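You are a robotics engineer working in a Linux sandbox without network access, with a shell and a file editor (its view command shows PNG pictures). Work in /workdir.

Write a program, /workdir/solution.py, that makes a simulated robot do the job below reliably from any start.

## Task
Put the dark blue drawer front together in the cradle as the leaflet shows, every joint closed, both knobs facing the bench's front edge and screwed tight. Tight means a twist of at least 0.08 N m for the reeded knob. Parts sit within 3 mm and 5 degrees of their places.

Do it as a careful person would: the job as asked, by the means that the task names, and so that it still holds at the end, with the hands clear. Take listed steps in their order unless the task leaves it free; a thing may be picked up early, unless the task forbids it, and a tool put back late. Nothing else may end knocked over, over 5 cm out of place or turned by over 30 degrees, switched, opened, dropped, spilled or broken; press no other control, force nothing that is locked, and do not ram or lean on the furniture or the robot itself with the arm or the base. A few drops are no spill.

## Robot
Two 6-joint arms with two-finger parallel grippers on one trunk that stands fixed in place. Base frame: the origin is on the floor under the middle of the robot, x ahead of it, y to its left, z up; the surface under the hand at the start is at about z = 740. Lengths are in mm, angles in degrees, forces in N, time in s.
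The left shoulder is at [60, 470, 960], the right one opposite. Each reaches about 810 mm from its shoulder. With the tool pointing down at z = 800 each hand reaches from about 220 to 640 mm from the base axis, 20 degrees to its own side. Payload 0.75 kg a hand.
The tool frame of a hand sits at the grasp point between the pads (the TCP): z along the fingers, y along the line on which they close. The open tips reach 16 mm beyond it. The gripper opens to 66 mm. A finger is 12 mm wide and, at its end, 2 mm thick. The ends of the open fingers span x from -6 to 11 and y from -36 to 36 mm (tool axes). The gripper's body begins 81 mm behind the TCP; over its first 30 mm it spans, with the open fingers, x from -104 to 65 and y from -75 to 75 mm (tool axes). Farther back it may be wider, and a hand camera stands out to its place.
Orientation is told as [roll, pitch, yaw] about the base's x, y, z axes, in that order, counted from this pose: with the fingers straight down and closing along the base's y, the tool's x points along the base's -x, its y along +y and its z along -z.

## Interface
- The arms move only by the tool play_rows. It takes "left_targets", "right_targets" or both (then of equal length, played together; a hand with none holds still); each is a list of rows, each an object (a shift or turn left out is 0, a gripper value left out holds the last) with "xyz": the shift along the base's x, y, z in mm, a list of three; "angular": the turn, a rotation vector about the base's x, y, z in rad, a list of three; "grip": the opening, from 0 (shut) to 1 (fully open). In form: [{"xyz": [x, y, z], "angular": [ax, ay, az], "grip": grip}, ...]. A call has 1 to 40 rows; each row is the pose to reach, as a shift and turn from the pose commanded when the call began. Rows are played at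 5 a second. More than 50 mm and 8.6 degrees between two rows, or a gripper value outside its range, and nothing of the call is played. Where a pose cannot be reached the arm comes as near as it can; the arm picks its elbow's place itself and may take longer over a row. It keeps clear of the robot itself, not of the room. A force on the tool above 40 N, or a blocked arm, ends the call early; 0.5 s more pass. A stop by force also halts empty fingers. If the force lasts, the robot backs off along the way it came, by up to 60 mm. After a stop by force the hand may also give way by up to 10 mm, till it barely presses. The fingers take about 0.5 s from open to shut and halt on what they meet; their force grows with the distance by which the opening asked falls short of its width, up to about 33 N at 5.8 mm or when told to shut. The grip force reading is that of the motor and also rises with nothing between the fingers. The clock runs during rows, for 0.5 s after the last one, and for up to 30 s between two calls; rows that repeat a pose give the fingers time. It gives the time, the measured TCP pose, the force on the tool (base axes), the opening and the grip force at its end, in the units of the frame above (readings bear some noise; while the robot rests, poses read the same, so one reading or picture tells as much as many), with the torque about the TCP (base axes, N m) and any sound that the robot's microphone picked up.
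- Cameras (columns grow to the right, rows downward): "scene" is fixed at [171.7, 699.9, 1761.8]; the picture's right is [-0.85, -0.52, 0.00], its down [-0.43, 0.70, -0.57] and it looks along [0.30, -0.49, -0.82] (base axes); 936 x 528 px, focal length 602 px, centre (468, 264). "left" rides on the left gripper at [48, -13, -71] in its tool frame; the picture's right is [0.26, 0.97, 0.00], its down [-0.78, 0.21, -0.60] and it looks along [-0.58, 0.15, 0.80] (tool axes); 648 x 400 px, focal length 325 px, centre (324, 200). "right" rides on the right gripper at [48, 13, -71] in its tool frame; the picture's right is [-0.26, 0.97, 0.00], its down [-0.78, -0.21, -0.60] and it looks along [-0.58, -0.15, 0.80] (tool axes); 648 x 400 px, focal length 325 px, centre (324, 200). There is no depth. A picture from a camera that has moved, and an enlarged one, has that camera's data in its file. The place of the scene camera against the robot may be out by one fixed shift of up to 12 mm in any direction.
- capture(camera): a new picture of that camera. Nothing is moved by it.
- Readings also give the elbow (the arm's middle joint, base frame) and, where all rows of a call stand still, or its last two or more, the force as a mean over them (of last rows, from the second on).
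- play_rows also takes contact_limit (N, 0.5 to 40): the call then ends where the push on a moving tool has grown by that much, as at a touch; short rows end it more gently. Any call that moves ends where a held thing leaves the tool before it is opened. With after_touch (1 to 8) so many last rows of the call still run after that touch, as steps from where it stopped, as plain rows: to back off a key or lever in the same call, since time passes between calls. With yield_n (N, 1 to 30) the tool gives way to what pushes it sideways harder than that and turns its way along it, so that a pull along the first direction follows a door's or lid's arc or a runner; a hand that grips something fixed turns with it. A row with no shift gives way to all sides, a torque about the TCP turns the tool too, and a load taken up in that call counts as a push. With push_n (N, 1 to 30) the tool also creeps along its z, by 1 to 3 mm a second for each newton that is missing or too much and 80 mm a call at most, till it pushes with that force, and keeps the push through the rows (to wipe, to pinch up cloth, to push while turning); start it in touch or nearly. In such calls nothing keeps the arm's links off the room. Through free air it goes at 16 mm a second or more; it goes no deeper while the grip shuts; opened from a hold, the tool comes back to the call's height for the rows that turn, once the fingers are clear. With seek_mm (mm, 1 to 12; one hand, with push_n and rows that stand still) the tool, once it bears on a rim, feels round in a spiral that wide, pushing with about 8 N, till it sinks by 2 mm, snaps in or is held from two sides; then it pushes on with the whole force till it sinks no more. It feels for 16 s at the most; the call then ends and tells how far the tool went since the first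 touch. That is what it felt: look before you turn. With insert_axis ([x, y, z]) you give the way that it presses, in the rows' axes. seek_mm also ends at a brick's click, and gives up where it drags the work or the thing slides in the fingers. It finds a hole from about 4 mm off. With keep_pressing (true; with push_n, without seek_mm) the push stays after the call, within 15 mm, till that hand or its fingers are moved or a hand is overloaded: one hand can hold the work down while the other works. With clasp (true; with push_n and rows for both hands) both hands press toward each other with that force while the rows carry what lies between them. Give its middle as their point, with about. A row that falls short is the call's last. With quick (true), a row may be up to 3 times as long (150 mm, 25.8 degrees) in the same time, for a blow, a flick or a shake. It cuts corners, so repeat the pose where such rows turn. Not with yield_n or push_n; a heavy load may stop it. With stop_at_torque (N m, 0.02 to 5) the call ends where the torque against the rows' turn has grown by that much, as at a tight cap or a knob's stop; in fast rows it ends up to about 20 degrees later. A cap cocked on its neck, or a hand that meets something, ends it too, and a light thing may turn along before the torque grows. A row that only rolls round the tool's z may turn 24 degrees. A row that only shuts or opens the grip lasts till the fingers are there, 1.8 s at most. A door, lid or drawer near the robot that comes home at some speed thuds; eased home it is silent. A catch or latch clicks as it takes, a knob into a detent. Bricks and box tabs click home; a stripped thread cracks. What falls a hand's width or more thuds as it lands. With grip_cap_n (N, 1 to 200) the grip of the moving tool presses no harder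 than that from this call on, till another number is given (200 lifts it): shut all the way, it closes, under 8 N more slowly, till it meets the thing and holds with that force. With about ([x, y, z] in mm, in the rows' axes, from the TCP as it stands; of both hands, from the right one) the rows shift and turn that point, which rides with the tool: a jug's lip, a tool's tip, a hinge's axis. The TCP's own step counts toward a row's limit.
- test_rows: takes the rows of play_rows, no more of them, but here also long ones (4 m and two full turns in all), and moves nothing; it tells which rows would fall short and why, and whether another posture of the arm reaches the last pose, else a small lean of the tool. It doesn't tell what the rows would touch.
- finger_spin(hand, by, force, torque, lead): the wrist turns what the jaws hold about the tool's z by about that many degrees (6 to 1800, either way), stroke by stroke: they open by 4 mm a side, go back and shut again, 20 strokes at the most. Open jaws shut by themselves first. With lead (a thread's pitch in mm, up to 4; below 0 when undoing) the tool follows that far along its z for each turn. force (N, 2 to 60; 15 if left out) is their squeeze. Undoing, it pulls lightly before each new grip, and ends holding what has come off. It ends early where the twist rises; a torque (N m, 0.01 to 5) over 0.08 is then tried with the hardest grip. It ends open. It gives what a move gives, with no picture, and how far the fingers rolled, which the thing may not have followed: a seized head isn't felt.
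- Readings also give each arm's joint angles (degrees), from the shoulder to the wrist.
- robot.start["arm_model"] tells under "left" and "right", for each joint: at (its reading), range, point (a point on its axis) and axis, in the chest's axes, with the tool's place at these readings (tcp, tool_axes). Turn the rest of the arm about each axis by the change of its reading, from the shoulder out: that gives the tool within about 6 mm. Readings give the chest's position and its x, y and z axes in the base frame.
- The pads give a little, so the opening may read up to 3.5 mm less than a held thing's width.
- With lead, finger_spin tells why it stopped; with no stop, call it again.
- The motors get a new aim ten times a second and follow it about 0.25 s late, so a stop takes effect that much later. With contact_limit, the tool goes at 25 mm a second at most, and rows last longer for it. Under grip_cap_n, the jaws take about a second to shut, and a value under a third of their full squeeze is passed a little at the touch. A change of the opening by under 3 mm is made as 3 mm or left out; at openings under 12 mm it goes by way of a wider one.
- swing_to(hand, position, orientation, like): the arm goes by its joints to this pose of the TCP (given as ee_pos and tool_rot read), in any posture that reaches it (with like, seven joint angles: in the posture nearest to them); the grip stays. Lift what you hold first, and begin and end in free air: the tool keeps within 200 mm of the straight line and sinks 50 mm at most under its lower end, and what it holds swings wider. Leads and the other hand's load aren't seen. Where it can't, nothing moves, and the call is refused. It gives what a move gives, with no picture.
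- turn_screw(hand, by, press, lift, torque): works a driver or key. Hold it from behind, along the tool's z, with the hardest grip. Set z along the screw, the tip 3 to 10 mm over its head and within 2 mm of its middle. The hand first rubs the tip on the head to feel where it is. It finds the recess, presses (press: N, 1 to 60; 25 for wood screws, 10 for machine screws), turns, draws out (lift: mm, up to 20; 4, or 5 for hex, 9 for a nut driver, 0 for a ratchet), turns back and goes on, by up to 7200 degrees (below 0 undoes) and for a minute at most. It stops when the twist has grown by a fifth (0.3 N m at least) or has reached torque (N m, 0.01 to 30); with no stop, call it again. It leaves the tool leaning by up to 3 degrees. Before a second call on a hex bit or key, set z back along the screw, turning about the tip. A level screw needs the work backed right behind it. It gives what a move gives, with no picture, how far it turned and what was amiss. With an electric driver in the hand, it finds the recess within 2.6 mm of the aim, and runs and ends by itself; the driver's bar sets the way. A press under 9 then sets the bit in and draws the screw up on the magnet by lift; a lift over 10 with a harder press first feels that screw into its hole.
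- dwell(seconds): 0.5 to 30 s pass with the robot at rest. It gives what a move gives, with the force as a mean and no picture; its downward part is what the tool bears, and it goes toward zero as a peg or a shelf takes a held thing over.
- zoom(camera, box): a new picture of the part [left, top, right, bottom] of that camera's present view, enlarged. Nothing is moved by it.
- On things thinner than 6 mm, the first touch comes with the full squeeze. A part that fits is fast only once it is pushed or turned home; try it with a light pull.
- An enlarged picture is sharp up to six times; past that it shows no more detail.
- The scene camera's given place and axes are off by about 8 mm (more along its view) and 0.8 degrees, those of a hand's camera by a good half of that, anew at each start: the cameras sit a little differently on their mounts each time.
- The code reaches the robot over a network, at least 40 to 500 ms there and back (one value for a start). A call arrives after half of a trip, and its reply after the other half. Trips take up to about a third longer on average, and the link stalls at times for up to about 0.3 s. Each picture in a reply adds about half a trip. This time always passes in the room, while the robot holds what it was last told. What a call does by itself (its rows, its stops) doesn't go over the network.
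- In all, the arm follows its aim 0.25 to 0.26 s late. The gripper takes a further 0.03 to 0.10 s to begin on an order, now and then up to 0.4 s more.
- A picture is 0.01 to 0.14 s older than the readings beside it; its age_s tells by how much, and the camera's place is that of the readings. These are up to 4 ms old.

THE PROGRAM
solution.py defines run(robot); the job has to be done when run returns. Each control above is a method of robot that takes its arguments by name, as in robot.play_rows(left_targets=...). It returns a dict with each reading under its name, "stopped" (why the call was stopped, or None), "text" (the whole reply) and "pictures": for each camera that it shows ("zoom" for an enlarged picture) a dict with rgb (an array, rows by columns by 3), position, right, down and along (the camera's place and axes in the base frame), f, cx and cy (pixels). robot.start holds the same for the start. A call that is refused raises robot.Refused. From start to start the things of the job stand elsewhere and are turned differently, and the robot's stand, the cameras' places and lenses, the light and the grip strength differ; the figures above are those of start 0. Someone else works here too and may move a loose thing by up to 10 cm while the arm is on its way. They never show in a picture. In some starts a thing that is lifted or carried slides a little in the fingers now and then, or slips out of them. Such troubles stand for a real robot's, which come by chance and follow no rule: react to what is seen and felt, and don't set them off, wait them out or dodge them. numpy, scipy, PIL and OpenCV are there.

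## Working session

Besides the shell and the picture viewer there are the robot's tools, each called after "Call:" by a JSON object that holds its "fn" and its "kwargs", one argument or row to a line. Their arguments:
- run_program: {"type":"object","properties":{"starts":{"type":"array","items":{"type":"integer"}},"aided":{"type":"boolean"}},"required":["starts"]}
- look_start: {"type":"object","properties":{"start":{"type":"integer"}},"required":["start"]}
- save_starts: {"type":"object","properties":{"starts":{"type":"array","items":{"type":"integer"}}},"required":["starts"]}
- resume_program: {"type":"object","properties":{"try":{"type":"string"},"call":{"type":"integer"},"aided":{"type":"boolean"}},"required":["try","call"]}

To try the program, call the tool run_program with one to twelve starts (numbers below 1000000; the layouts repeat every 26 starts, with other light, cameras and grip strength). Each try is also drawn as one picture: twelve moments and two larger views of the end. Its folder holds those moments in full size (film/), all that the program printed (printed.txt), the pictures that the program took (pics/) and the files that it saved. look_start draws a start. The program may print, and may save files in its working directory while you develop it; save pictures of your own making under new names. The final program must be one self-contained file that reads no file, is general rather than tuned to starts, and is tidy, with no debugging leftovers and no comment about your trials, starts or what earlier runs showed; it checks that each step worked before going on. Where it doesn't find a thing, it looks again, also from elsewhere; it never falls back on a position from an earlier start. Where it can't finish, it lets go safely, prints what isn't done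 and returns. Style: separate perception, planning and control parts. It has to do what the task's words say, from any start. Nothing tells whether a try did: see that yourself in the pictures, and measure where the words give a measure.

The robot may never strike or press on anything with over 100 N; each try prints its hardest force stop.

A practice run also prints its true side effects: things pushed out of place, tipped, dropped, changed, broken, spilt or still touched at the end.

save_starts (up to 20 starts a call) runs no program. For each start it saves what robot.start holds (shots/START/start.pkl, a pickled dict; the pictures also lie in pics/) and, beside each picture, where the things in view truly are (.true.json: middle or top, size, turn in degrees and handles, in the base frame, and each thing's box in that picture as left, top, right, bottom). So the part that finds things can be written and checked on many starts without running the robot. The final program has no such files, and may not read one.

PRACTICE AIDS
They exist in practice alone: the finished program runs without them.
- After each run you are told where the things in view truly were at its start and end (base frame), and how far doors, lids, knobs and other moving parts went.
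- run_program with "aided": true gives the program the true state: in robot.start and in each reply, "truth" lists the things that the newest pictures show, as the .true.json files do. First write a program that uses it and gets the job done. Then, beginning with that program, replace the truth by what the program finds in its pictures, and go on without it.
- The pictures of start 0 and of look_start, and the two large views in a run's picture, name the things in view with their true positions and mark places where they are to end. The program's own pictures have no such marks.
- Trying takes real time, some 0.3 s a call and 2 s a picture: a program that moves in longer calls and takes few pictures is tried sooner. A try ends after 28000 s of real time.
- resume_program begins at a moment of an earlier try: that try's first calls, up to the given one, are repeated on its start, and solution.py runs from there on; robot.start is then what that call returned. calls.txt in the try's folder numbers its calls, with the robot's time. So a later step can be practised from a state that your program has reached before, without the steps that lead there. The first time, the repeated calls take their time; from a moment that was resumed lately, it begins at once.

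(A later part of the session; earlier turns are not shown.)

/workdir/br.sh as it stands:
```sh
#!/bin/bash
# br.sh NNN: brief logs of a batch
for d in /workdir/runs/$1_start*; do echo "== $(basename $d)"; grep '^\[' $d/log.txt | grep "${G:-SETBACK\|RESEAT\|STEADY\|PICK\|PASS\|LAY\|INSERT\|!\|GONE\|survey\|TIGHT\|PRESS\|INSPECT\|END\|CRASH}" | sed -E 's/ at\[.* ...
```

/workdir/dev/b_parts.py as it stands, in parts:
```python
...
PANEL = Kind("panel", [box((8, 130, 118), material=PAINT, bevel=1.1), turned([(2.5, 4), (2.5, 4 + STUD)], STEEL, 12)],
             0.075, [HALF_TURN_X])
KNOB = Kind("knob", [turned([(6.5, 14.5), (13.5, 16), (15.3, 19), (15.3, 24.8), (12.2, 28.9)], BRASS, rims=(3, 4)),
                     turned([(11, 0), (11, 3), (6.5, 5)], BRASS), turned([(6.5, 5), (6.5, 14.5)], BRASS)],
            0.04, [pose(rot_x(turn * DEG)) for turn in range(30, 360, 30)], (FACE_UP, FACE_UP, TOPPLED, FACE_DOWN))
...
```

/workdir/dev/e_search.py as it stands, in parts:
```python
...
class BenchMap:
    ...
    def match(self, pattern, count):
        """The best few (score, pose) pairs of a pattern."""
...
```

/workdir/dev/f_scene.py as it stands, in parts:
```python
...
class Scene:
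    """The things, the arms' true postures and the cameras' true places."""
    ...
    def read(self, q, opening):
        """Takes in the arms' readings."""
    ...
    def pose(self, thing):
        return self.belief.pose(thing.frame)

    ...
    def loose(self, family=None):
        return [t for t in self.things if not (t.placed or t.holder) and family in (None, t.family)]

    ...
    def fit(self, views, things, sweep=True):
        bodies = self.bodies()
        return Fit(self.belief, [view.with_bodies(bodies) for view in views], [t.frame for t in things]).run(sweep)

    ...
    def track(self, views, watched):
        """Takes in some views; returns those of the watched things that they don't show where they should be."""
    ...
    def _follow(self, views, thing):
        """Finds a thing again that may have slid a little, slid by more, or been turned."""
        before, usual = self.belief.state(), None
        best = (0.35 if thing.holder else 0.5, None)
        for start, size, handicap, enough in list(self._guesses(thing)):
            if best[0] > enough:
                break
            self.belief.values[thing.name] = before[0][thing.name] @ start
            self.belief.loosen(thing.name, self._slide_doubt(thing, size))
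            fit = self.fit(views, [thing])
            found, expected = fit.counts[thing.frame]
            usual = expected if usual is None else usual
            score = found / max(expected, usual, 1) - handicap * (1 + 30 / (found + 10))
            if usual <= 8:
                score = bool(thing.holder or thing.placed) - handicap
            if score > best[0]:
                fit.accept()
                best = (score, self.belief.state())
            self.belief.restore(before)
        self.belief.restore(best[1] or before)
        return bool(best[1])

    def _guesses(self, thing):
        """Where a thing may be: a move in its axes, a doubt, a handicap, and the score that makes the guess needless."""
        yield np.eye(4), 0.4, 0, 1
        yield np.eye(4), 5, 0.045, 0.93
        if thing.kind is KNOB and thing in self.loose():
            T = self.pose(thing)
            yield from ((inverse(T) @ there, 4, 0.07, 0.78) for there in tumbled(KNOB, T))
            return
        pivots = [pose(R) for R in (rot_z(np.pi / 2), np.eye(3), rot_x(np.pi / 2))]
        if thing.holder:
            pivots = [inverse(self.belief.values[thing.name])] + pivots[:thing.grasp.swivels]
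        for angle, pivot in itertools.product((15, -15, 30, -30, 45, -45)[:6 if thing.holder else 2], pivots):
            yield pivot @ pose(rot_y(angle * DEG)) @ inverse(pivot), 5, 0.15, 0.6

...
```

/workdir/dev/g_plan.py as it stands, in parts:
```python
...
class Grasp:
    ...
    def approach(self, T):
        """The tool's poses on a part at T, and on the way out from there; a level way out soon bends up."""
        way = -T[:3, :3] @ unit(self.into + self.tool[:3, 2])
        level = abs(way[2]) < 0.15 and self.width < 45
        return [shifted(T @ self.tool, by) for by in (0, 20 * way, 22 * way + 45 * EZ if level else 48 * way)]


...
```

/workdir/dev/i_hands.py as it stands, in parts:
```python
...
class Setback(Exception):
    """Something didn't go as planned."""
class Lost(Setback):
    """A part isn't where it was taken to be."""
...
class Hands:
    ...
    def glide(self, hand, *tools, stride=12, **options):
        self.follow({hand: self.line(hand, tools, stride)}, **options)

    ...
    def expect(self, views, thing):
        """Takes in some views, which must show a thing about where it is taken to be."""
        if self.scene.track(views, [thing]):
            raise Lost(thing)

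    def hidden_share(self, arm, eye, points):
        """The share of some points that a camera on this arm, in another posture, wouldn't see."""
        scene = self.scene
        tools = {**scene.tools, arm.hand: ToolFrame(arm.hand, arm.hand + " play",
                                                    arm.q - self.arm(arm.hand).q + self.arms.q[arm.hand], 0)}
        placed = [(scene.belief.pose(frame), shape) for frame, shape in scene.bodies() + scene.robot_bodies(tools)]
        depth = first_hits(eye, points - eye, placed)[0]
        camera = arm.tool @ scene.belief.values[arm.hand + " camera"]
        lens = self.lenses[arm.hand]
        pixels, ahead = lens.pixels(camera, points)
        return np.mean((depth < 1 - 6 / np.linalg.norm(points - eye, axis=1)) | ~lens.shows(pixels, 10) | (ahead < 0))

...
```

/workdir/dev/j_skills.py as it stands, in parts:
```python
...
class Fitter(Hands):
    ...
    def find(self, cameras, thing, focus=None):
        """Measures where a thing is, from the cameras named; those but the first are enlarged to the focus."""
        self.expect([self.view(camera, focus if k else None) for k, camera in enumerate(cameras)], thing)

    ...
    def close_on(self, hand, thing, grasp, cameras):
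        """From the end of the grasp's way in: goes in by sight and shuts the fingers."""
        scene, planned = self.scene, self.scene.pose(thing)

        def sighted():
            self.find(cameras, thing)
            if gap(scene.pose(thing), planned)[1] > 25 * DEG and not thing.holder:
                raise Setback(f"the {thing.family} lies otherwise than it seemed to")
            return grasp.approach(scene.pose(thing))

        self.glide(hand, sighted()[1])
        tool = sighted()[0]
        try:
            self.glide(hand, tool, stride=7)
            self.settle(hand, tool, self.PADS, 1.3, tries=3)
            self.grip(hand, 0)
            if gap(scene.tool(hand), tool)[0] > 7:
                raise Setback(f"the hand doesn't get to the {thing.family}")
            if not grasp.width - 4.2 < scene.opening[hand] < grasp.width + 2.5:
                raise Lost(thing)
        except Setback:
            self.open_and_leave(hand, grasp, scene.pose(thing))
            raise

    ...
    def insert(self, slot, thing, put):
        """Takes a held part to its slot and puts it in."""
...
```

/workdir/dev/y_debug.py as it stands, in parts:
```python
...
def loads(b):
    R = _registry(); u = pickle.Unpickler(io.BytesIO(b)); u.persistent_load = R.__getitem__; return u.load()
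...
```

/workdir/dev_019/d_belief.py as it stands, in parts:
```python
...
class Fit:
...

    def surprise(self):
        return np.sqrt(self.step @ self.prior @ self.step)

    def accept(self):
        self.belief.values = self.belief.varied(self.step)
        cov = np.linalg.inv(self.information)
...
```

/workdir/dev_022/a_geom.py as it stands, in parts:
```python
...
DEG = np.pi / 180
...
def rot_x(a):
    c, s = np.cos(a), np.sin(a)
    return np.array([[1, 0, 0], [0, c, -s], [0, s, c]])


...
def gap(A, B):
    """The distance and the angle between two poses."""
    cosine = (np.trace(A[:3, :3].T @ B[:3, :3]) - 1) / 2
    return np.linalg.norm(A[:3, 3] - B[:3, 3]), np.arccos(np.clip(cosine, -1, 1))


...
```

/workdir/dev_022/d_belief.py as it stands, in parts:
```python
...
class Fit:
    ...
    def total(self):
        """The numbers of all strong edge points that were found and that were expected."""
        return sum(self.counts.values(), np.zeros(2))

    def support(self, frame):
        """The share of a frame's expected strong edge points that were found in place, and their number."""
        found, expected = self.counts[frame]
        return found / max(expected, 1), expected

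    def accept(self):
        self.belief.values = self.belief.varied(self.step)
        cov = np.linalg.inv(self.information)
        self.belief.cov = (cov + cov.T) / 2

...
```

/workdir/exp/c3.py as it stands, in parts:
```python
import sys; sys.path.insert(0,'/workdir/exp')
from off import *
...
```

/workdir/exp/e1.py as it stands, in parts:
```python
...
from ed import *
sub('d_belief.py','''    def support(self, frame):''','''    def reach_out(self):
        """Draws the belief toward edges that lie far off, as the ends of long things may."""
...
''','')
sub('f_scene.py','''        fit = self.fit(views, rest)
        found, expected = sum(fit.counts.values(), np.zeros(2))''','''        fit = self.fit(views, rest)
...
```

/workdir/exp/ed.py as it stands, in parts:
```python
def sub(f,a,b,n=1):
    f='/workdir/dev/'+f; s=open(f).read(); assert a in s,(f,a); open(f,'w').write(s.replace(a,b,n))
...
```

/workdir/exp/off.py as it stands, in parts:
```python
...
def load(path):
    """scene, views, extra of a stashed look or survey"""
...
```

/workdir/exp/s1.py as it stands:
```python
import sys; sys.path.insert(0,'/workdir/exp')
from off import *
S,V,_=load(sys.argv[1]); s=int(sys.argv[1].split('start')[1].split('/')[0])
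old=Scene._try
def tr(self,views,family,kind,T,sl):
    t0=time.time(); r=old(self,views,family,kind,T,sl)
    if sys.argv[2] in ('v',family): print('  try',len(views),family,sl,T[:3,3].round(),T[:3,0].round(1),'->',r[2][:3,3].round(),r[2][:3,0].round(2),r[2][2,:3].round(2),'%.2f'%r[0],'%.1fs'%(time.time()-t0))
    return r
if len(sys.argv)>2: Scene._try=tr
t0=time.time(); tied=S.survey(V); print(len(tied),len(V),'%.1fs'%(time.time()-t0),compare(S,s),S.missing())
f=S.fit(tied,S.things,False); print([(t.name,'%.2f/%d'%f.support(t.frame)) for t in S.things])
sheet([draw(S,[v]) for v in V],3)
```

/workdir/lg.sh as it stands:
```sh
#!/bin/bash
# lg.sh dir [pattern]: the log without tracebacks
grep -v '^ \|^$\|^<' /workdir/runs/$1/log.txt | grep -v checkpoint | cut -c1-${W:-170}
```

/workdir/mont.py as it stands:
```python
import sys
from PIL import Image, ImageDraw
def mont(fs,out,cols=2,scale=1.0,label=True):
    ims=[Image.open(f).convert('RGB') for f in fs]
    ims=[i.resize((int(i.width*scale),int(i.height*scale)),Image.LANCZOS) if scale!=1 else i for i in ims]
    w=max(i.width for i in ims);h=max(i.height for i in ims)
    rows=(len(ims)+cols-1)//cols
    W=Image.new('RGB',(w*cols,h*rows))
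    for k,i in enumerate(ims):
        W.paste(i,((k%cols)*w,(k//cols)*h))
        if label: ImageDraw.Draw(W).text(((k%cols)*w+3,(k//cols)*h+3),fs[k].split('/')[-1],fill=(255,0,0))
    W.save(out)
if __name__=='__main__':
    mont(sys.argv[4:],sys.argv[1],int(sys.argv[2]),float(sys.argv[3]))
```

View /tmp/d.png

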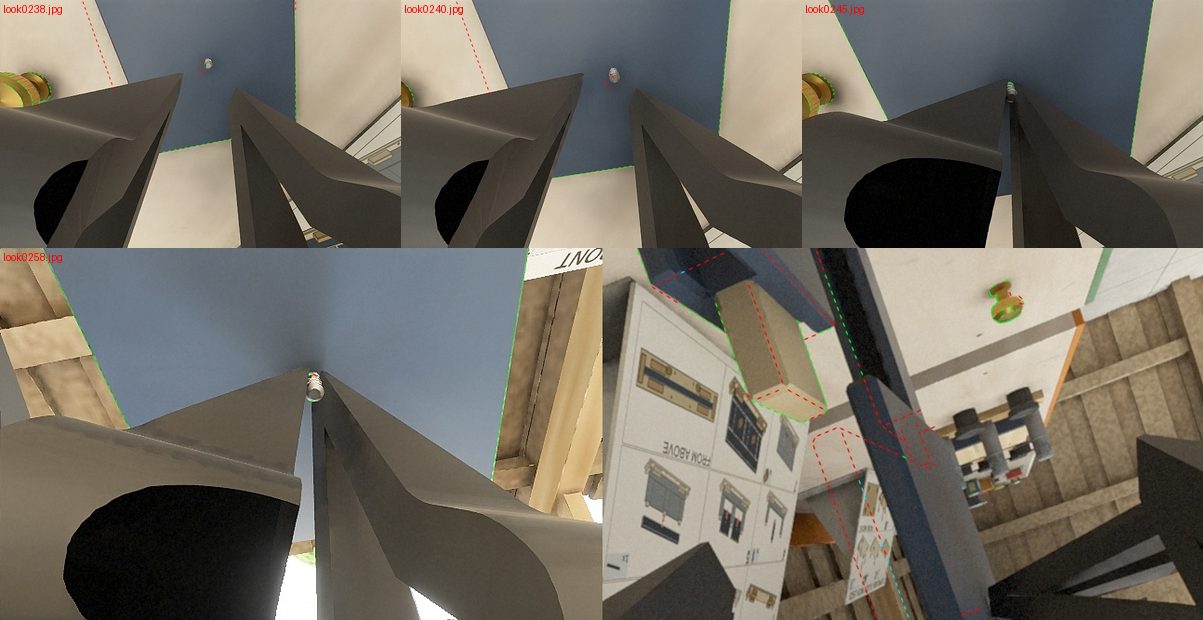

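```bash
cd /workdir && cat > /tmp/ed6.py <<'E'
import sys; sys.path.insert(0,'/workdir/exp')
from ed import *
sub('j_skills.py','''        scene, planned = self.scene, self.scene.pose(thing)

        def sighted():
            self.find(cameras, thing)
            if gap(scene.pose(thing), planned)[1] > 25 * DEG and not thing.holder:
                raise Setback(f"the {thing.family} lies otherwise than it seemed to")
            return grasp.approach(scene.pose(thing))

        self.glide(hand, sighted()[1])
        tool = sighted()[0]
        try:
''','''        scene = self.scene
        self.find(cameras, thing)
        self.glide(hand, grasp.approach(scene.pose(thing))[1])
        self.find(cameras, thing)
        try:
            tool = grasp.approach(scene.pose(thing))[0]
''')
sub('i_hands.py','''        if self.scene.track(views, [thing]):
            raise Lost(thing)
''','''        before = self.scene.pose(thing)
        if self.scene.track(views, [thing]):
            raise Lost(thing)
        if gap(before, self.scene.pose(thing))[1] > (65 if thing.holder or thing.placed else 25) * DEG:
            raise Setback(f"the {thing.family} is turned otherwise than it seemed to be")
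''')
sub('f_scene.py','''        if thing.kind is KNOB and thing in self.loose():
''','''        if thing.kind is PANEL and (thing.grasp.swivels if thing.holder else not thing.placed):
            yield pose(rot_x(np.pi / 2)), 0.6 if thing.holder else 5, 0.04 if thing.holder else 0.06, 0.94
        if thing.kind is KNOB and thing in self.loose():
''')
sub('f_scene.py','''            score = found / max(expected, usual, 1) - handicap * (1 + 30 / (found + 10))
''','''            score = found / max(expected, usual, 1) - handicap * (1 + 30 / (found + 10))
            score -= np.clip(0.003 * (fit.surprise() - 20), 0, 0.12)
''')
sub('d_belief.py','''    def accept(self):''','''    def surprise(self):
        """The square of how far the fit has moved the belief, in standard deviations."""
        return self.step @ self.prior @ self.step

    def accept(self):''')
E
python3 /tmp/ed6.py; cat > exp/k7.py <<'E'
# replay looks at some family; prints big turns and losses. FLIP=1 starts from the quarter turn
import sys,re; sys.path.insert(0,'/workdir/exp')
from off import *
for d in sys.argv[2:]:
    o=[]; n=0
    for l in open(d+'/log.txt'):
        m=re.match(r'\[(\d+) \d+\]\s+look '+sys.argv[1],l)
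        if not m: continue
        f=d+'/look%04d.pkl'%int(m[1]); S,V,X=loads(open(f,'rb').read()); t=X[0]
        if t.placed or t.holder and not t.grasp.swivels: continue
        S,V,X=load(f); t=X[0]
        if os.environ.get('FLIP'): S.belief.values[t.name]=S.belief.values[t.name]@pose(rot_x(np.pi/2))
        a=S.pose(t); lost=S.track(V,X); n+=1; turn=gap(a,S.pose(t))[1]/DEG
        if bool(lost)!=('LOST' in l) or (turn>25)!=bool(os.environ.get('FLIP')): o.append('%s%s:%s%.0f(%.2f)'%(m[1],'h' if t.holder else 'l','LOST' if lost else '',turn,S.fit(V,[t],False).support(t.frame)[0]))
    print(d[5:],n,*o,flush=True)
E
(python3 exp/k7.py panel runs/022_start* > /tmp/k6a.txt 2>&1 & FLIP=1 python3 exp/k7.py panel runs/022_start* > /tmp/k6b.txt 2>&1; wait); cat /tmp/k6a.txt /tmp/k6b.txt | cut -c1-330
```

```text
022_start14 16
022_start15 6 206l:104(1.00)
022_start16 16
022_start17 19
022_start18 37 180h:31(0.79) 290l:94(1.00)
022_start19 24
022_start20 21
022_start21 18
022_start22 16 89l:93(0.99) 238l:85(1.00) 240l:88(1.00)
022_start23 27
022_start24 0
022_start25 27
022_start14 16
022_start15 6 199h:21(0.98) 201h:19(0.98) 206l:14(1.00)
022_start16 16 270h:0(0.93)
022_start17 19 294h:3(0.82) 310h:4(0.98)
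022_start18 37 182h:12(0.57) 290l:6(1.00) 365h:7(0.93) 410h:2(0.44) 442h:4(0.81) 479h:7(0.57)
022_start19 24
022_start20 21 269h:1(0.00)
022_start21 18
022_start22 16 82h:8(0.79) 84h:1(0.58) 89l:3(0.99) 238l:7(1.00) 240l:6(1.00) 245h:5(0.98) 252h:0(0.99) 258h:1(0.92) 261h:1(0.98) 264h:1(0.98) 269h:1(1.00) 272h:1(1.00)
022_start23 27 326h:1(0.00)
022_start24 0
022_start25 27
```

```bash
cd /workdir && cat > /tmp/ed7.py <<'E'
import sys; sys.path.insert(0,'/workdir/exp')
from ed import *
sub('f_scene.py','''            yield pose(rot_x(np.pi / 2)), 0.6 if thing.holder else 5, 0.04 if thing.holder else 0.06, 0.94
''','''            yield pose(rot_x(np.pi / 2)), 5, 0.06, 0.91
''')
E
python3 /tmp/ed7.py; cat > exp/k8.py <<'E'
import sys,re; sys.path.insert(0,'/workdir/exp')
from off import *
old=Scene.fit
def f(self,*a):
    r=old(self,*a); R.append('%d/%d(%.0f)'%(*r.total(),r.surprise())); return r
Scene.fit=f
for a in sys.argv[1:]:
    d,n=a.split('/'); S,V,X=load('runs/%s/look%04d.pkl'%(d,int(n))); R=[]; t=X[0]; b=S.pose(t); lost=S.track(V,X); print(a,*R,'LOST'*bool(lost),'%.1f/%.0f'%(gap(b,S.pose(t))[0],gap(b,S.pose(t))[1]/DEG))
E
python3 exp/k8.py 022_start22/{82,84,89,245,252,258} 022_start15/{199,201,206} 022_start18/{180,182,290}; ./lg.sh 022_start22 | awk -F'[][ ]' '$2>=70 && $2<=90' | cut -c1-150;  ./lg.sh 022_start18 | awk -F'[][ ]' '$2>=165 && $2<=190 || $2>=280 && $2<=312' | cut -c1-150
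```

```text
022_start22/82 13/18(2) 3/53(1) 29/53(5) 35/51(4) 3/8(1) 27/50(4) 48/70(9) 34/53(14) 1/71(0) 25/58(2) 15/53(3) 13/49(9) 0/0(0) 8/61(2) 16/57(4) 26/58(7)  2.7/84
022_start22/84 16/19(1) 41/52(41) 36/52(7) 31/50(1)  7.0/8
022_start22/89 25/27(3) 54/71(24) 60/71(8) 72/73(2)  4.8/93
022_start22/245 18/20(2) 54/54(48) 54/54(5)  9.4/6
022_start22/252 81/106(24) 61/88(2) 62/88(0) 75/78(4)  9.0/90
022_start22/258 74/106(7) 56/94(1) 55/94(2) 79/86(5)  9.3/90
022_start15/199 0/0(0) 4/67(0) 28/71(15) 41/62(12) 0/0(3) 32/61(16) 30/72(11) 35/67(7) 29/32(2) 26/52(5) 11/68(11) 34/59(1) 0/0(1) 32/58(2) 3/70(2) 33/59(1)  5.0/107
022_start15/201 0/0(0) 5/65(2) 56/73(7) 63/64(4)  2.5/109
022_start15/206 0/0(0) 14/65(3) 34/66(12) 63/63(9)  5.1/104
022_start18/180 0/0(0) 2/69(0) 21/52(14) 14/74(6) 1/7(2) 43/52(18) 41/85(15) 3/78(9) 4/61(3) 39/50(7) 39/77(3) 28/75(11) 0/2(11) 25/57(7) 26/76(27) 26/61(7)  17.2/31
022_start18/182 0/0(0) 3/52(0) 36/66(5) 36/64(7) 17/112(0) 20/67(18) 27/62(8) 59/66(6)  10.6/20
022_start18/290 31/36(6) 0/57(0) 32/56(3) 54/54(16)  16.3/94
[70 98] PICK panel 98 left w5 at[-23.  -2.  -5.] z[0.8 0.2 0.6] x[ 0.6 -0.3 -0.7] cost 7.6 q [ 31.  53.  62.  32.  33. -48.] None
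[72 106]     look panel 98 d0.2/0.3 8/8 68/70   ERR [ 1.1  1.7 -1.2]
[74 108]     look panel 98 d0.9/0.2 0/0 66/67   ERR [ 0.5  2.3 -0.8]
[80 115]     look panel 98 d0.8/0.6 0/0 53/53   ERR [ 1.1  2.4 -2.5]
[80 115]   held w5 at[-23.  -2.  -4.] z[0.8 0.2 0.6] x[ 0.6 -0.3 -0.7] width 3.4
[80 115] LAY panel 98 [489.6 653.2 744. ] cost 1.2
[82 126]     look panel 98 d2.2/12.7 13/18 3/53 29/53 3/8 27/50 48/70 34/53 1/71 25/58 15/53 13/49 0/0 8/61 16/57 26/58   ERR [-1.3  2.1  1.9]
[84 128]     look panel 98 d6.9/8.4 16/19 41/52 36/52   ERR [ 5.6  0.9 -1.6]
[89 135]     look panel 98 d5.2/9.3 25/27 54/71 60/71   ERR [ 0.1 -0.2 -0.3]
[90 137] PICK upright 47 left w45 at[-11.   0.  -1.] z[0.9 0.  0.5] x[ 0.5  0.  -0.9] cost 0.4 q [  -6.   31.  102.   35.   52. -113.] left stile
[165 227] PICK panel 11 left w5 at[-23.   5.  -2.] z[ 0.8 -0.6  0.2] x[ 0.6  0.7 -0.3] cost 9.1 q [ 39.  53.  61. -15.  27.  22.] None
[167 237]     look panel 11 d0.6/0.3 0/0 72/74   ERR [-0.2  1.6 -1.1]
[169 239]     look panel 11 d0.4/0.1 0/0 74/81 75/82   ERR [-0.5  1.8 -0.9]
[175 246]     look panel 11 d1.2/0.6 0/0 69/69   ERR [-0.1  0.5 -0.5]
[175 246]   held w5 at[-23.   5.  -1.] z[ 0.8 -0.6  0.2] x[ 0.6  0.7 -0.3] width 3.4
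[175 246] LAY panel 11 [444.8 596.3 744. ] cost 1.1
[176 255]   ! play_rows stopped in row 21 (left hand): the force on the tool passed its limit at 40 N (the readings are from after the stop); the comm
[176 255] SETBACK Setback('the arm was stopped: stopped in row 21 (left hand): the force on the tool passed its limit at 40 N (t ['fill', 'clear_away'
[177 256] LAY panel 11 [451.7 626.3 744. ] cost 1.2
[180 269]     look panel 11 d17.2/31.1 0/0 2/69 21/52 1/7 43/52 41/85 3/78 4/61 39/50 39/77 28/75 0/2 25/57 26/76 26/61   ERR [  1.3 -10.9  12.7]
[182 274]     look panel 11 d10.5/20.1 0/0 3/52 36/66 17/112 20/67 27/62 59/66   ERR [ -7.1 -13.9   1.4]
[187 282]     look panel 11 d7.1/14.2 0/0 13/76 60/77   ERR [ -0.8 -16.8   7. ]
[188 284] PICK upright 24 left w45 at[-10.   0.  -1.] z[ 1.   0.  -0.3] x[0.3 0.  1. ] cost 2.2 q [ 23.   8. 138. -21.  42. 129.] right stile
[190 289]     look upright 24 d1.8/0.3 68/74 56/57   ERR [-1.2  2.   0.2]
[280 423]     lift 0.7..0.9 aside 0.5 [1.2 0.3 0.8] rot [-0.2  0.6  0.3] lean -3.5 F [ 5. -9. 11.]
[282 423]     look upright 17 d0.3/0.0 84/130 73/82 72/82   ERR [-0.6  0.1  1.1]
[282 423]     lift 0.6..0.7 aside 0.2 [0.5 0.1 0.6] rot [-0.2  0.3  0.3] lean -3.2 F [ 5. -9. 11.]
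[287 429]     look upright 17 d1.7/1.1 114/127 65/66   ERR [-0.1  0.8 -0.4]
[287 429]     lift -0.1..0.2 aside 1.1 [1.5 0.8 0. ] rot [0.2 1.1 0. ] lean -1.2 F 
[288 431] PICK panel 11 left w5 at[-21.  -2.   6.] z[ 1.   0.1 -0.2] x[-0.3  0.4 -0.9] cost 0.1 q [-30.  27. 102.  17.  54.  90.] left panel
[290 445]     look panel 11 d0.3/0.0 31/36 0/57 32/56 33/56 33/58 12/43 31/55 26/54 31/56 LOST  ERR [ -0.4 -14.1   5.1]
[290 445] SETBACK Lost("the panel isn't where it should be") ['fill', 'pick', 'close_on', 'find', 'expect']
[305 472] survey tied 8 of 8 pa8[ 464 -208  757] mu17[479  88 847] st24[477 -71 847] cr33[478  88 740] ra120[325 104 750] ra124[478  87 774] kn127[329
[306 481] PICK panel 144 left w5 at[-21.  -2.   6.] z[ 1.   0.1 -0.2] x[-0.3  0.4 -0.9] cost 0.2 q [-25.  39.  82.   3.  75.   8.] left panel
[308 491]     look panel 144 d1.0/0.1 0/0 54/55   ERR [ 2.   4.1 -0.5]
[310 493]     look panel 144 d0.2/0.1 0/0 63/65   ERR [ 2.   3.9 -0.5]
```

```bash
cd /workdir && W=420 G="SETBACK\|RESEAT\|PICK\|PASS\|LAY\|INSERT\|GONE\|END" ./br.sh 022 | sed -n '/start23/,/start24/p' | cut -c1-170; W=400 ./lg.sh 022_start23 | grep survey | sed -E 's/ (pa|st|mu|kn)[0-9]+\[[^]]*\]//g'; ls runs/022_start23/film | head -20
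```

```text
== 022_start23
[15 33]     look upright 30 d1.0/0.3 83/107 49/59 53/65  GONE ['knob 77'] ERR [-1.9 -0.3  1.3]
[33 65] PICK panel 12 right w5 c 7.0 None
[41 76] LAY panel 12 [ 458.7 -539.6  744. ] cost 1.3
[51 92] PICK rail 7 left w45 c 3.0 bottom rail
[59 103] PASS rail 7 w20 c 1.2 [361.3  68.  874.7]
[73 122] INSERT bottom rail right cost 0.4
[100 149]     look rail 7 d3.0/0.5 83/151 57/62 57/62  GONE ['rail 9'] ERR [ 0.2 -2.5 -0.4]
[121 180] PICK upright 16 left w45 c 0.3 left stile
[130 194] INSERT left stile left cost 0.0
[161 221] PICK upright 30 left w45 c 2.0 right stile
[169 233] PASS upright 30 w20 c 0.3 [412.4  52.1 887.6]
[183 255] INSERT right stile right cost 0.0
[185 264]     look upright 30 d2.5/1.5 69/92 28/45 35/44  GONE ['rail 266'] ERR [ 0.1 -0.   2. ]
[226 313] PICK upright 23 left w45 c 0.6 muntin
[235 326] INSERT muntin left cost 0.3
[241 344]     look upright 23 d0.1/0.3 79/155 99/114 100/114  GONE ['rail 281'] ERR [-1.6 -0.5 -1.1]
[288 395] PICK panel 12 right w5 c 0.1 right panel
[296 412] INSERT right panel right cost 0.1
[332 450] PICK panel 123 right w5 c 0.8 left panel
[340 463] INSERT left panel right cost 0.5
[374 504] SETBACK Setback('no part for the top rail can be taken') ['fill']
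[374 504] SETBACK Setback('no part for the top rail can be taken') ['fill']
[389 532] SETBACK Setback('no part for the top rail can be taken') ['fill']
[389 532] SETBACK Setback('no part for the top rail can be taken') ['fill']
[404 555] SETBACK Setback('no part for the top rail can be taken') ['fill']
[404 555] SETBACK Setback('no part for the top rail can be taken') ['fill']
[419 579] SETBACK Setback('no part for the top rail can be taken') ['fill']
[421 589] END Not done: top rail, left knob, right knob
== 022_start24
[11 10] survey tied 8 of 8 ra7[335  -1 750] ra9[423   1 749] cr34[472 -11 740] [] 14s
[32 59] survey tied 8 of 8 ra7[337  -2 751] ra9[425   8 750] cr34[474 -12 740] [] 5s
[120 176] survey tied 8 of 8 ra7[473 -11 774] cr34[473 -11 740] ra266[418 -15 765] [] 3s
[225 309] survey tied 7 of 8 ra7[476 -12 774] cr34[478 -12 740] ra281[421 -16 764] [] 3s
[285 386] survey tied 6 of 8 ra7[478 -12 774] cr34[479 -12 740] ra291[435 -15 753] [] 4s
[388 529] survey tied 6 of 8 ra7[482 -12 774] cr34[483 -11 740] ra291[438 -15 755] [] 1s
[403 553] survey tied 5 of 8 ra7[482 -11 774] cr34[484 -11 740] ra291[439 -14 755] [] 1s
[418 576] survey tied 5 of 8 ra7[485 -11 774] cr34[486 -11 740] ra291[441 -15 756] [] 1s
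00_0s.png
01_43s.png
02_59s.png
03_98s.png
04_144s.png
05_187s.png
06_242s.png
07_326s.png
08_429s.png
09_529s.png
10_553s.png
11_589s.png
```

```bash
cd /workdir && python3 mont.py /tmp/a.png 3 0.55 runs/022_start23/film/{00_0s,03_98s,04_144s,05_187s,07_326s,11_589s}.png; python3 mont.py /tmp/b.png 1 0.8 runs/022_start23/look0{100,185}.jpg; grep -i "rail" runs/022_start23/printed.txt | head -3; python3 -c "
import json,glob
for f in glob.glob('shots/23/pics/*scene.true.json'):
    print([(t['name'],t['centre'],t['size'],t['yaw'],t['tilt']) for t in json.load(open(f))['things'] if 'rail' in t['name']])"
```

```text
Setback: no part for the top rail can be taken
Setback: no part for the top rail can be taken
Setback: no part for the top rail can be taken
[('frame rail', [411.0, -13.0, 762.0], [360.0, 20.0, 45.0], -90.0, 0), ('frame rail', [336.0, 0.0, 750.0], [360.0, 20.0, 45.0], -89.0, 90)]
```

View /tmp/a.png

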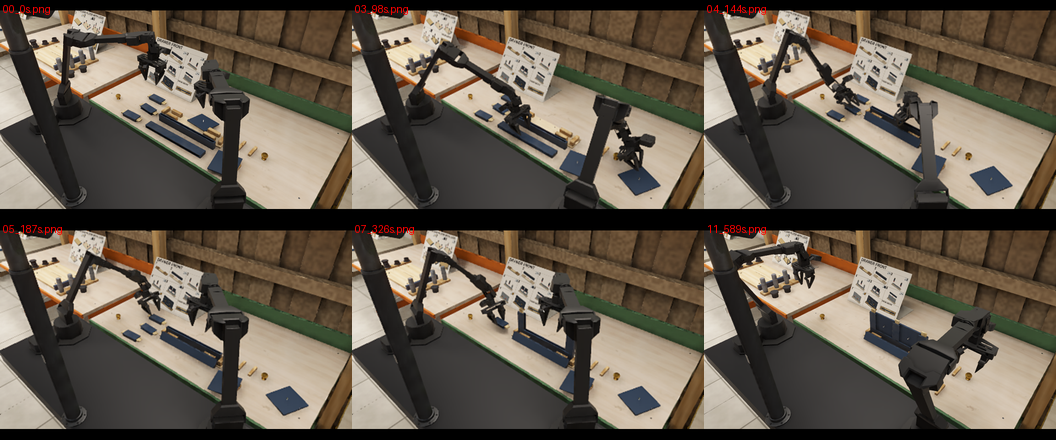

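```bash
cd /workdir && python3 exp/s1.py runs/022_start23/survey0011.pkl rail | cut -c1-260; python3 -c "
import cv2; im=cv2.imread('/tmp/a.png'); h=400; w=im.shape[1]//3
t=[im[r*h:(r+1)*h,c*w:(c+1)*w] for r,c in ((0,0),(1,2),(1,1),(2,1))]
import numpy as np; cv2.imwrite('/tmp/a.png',np.vstack([np.hstack(t[:2]),np.hstack(t[2:])]))"
```

```text
  try 1 rail 0 [315. -21. 750.] [ 0.  0. -1.] -> [318. -21. 750.] [ 0.01  0.   -1.  ] [-1.    0.    0.01] 0.95 0.0s
  try 1 rail 0 [402. -12. 750.] [ 0.  0. -1.] -> [406. -11. 750.] [-0.01 -0.   -1.  ] [-1.   -0.   -0.01] 0.89 0.0s
8 8 5.0s ra/ra[-1 -1  0] ra/ra[ 13  30 -13] pa/pa[ 4  2 -4] up/st[-2  1 -1] up/mu[-2  0 -1] up/st[-3 -1  1] cradle [472.7 -10.3] 0.6 kn/kn[-5  2  0] kn/kn[ 4 -2  0] pa/pa[ 2 -2  0] []
[('rail 7', '1.00/277'), ('rail 9', '0.75/174'), ('panel 12', '1.00/41'), ('upright 16', '0.86/104'), ('upright 23', '0.98/93'), ('upright 30', '0.89/150'), ('cradle 34', '0.89/172'), ('knob 38', '0.90/31'), ('knob 42', '0.92/38'), ('panel 45', '0.99/128')]
```

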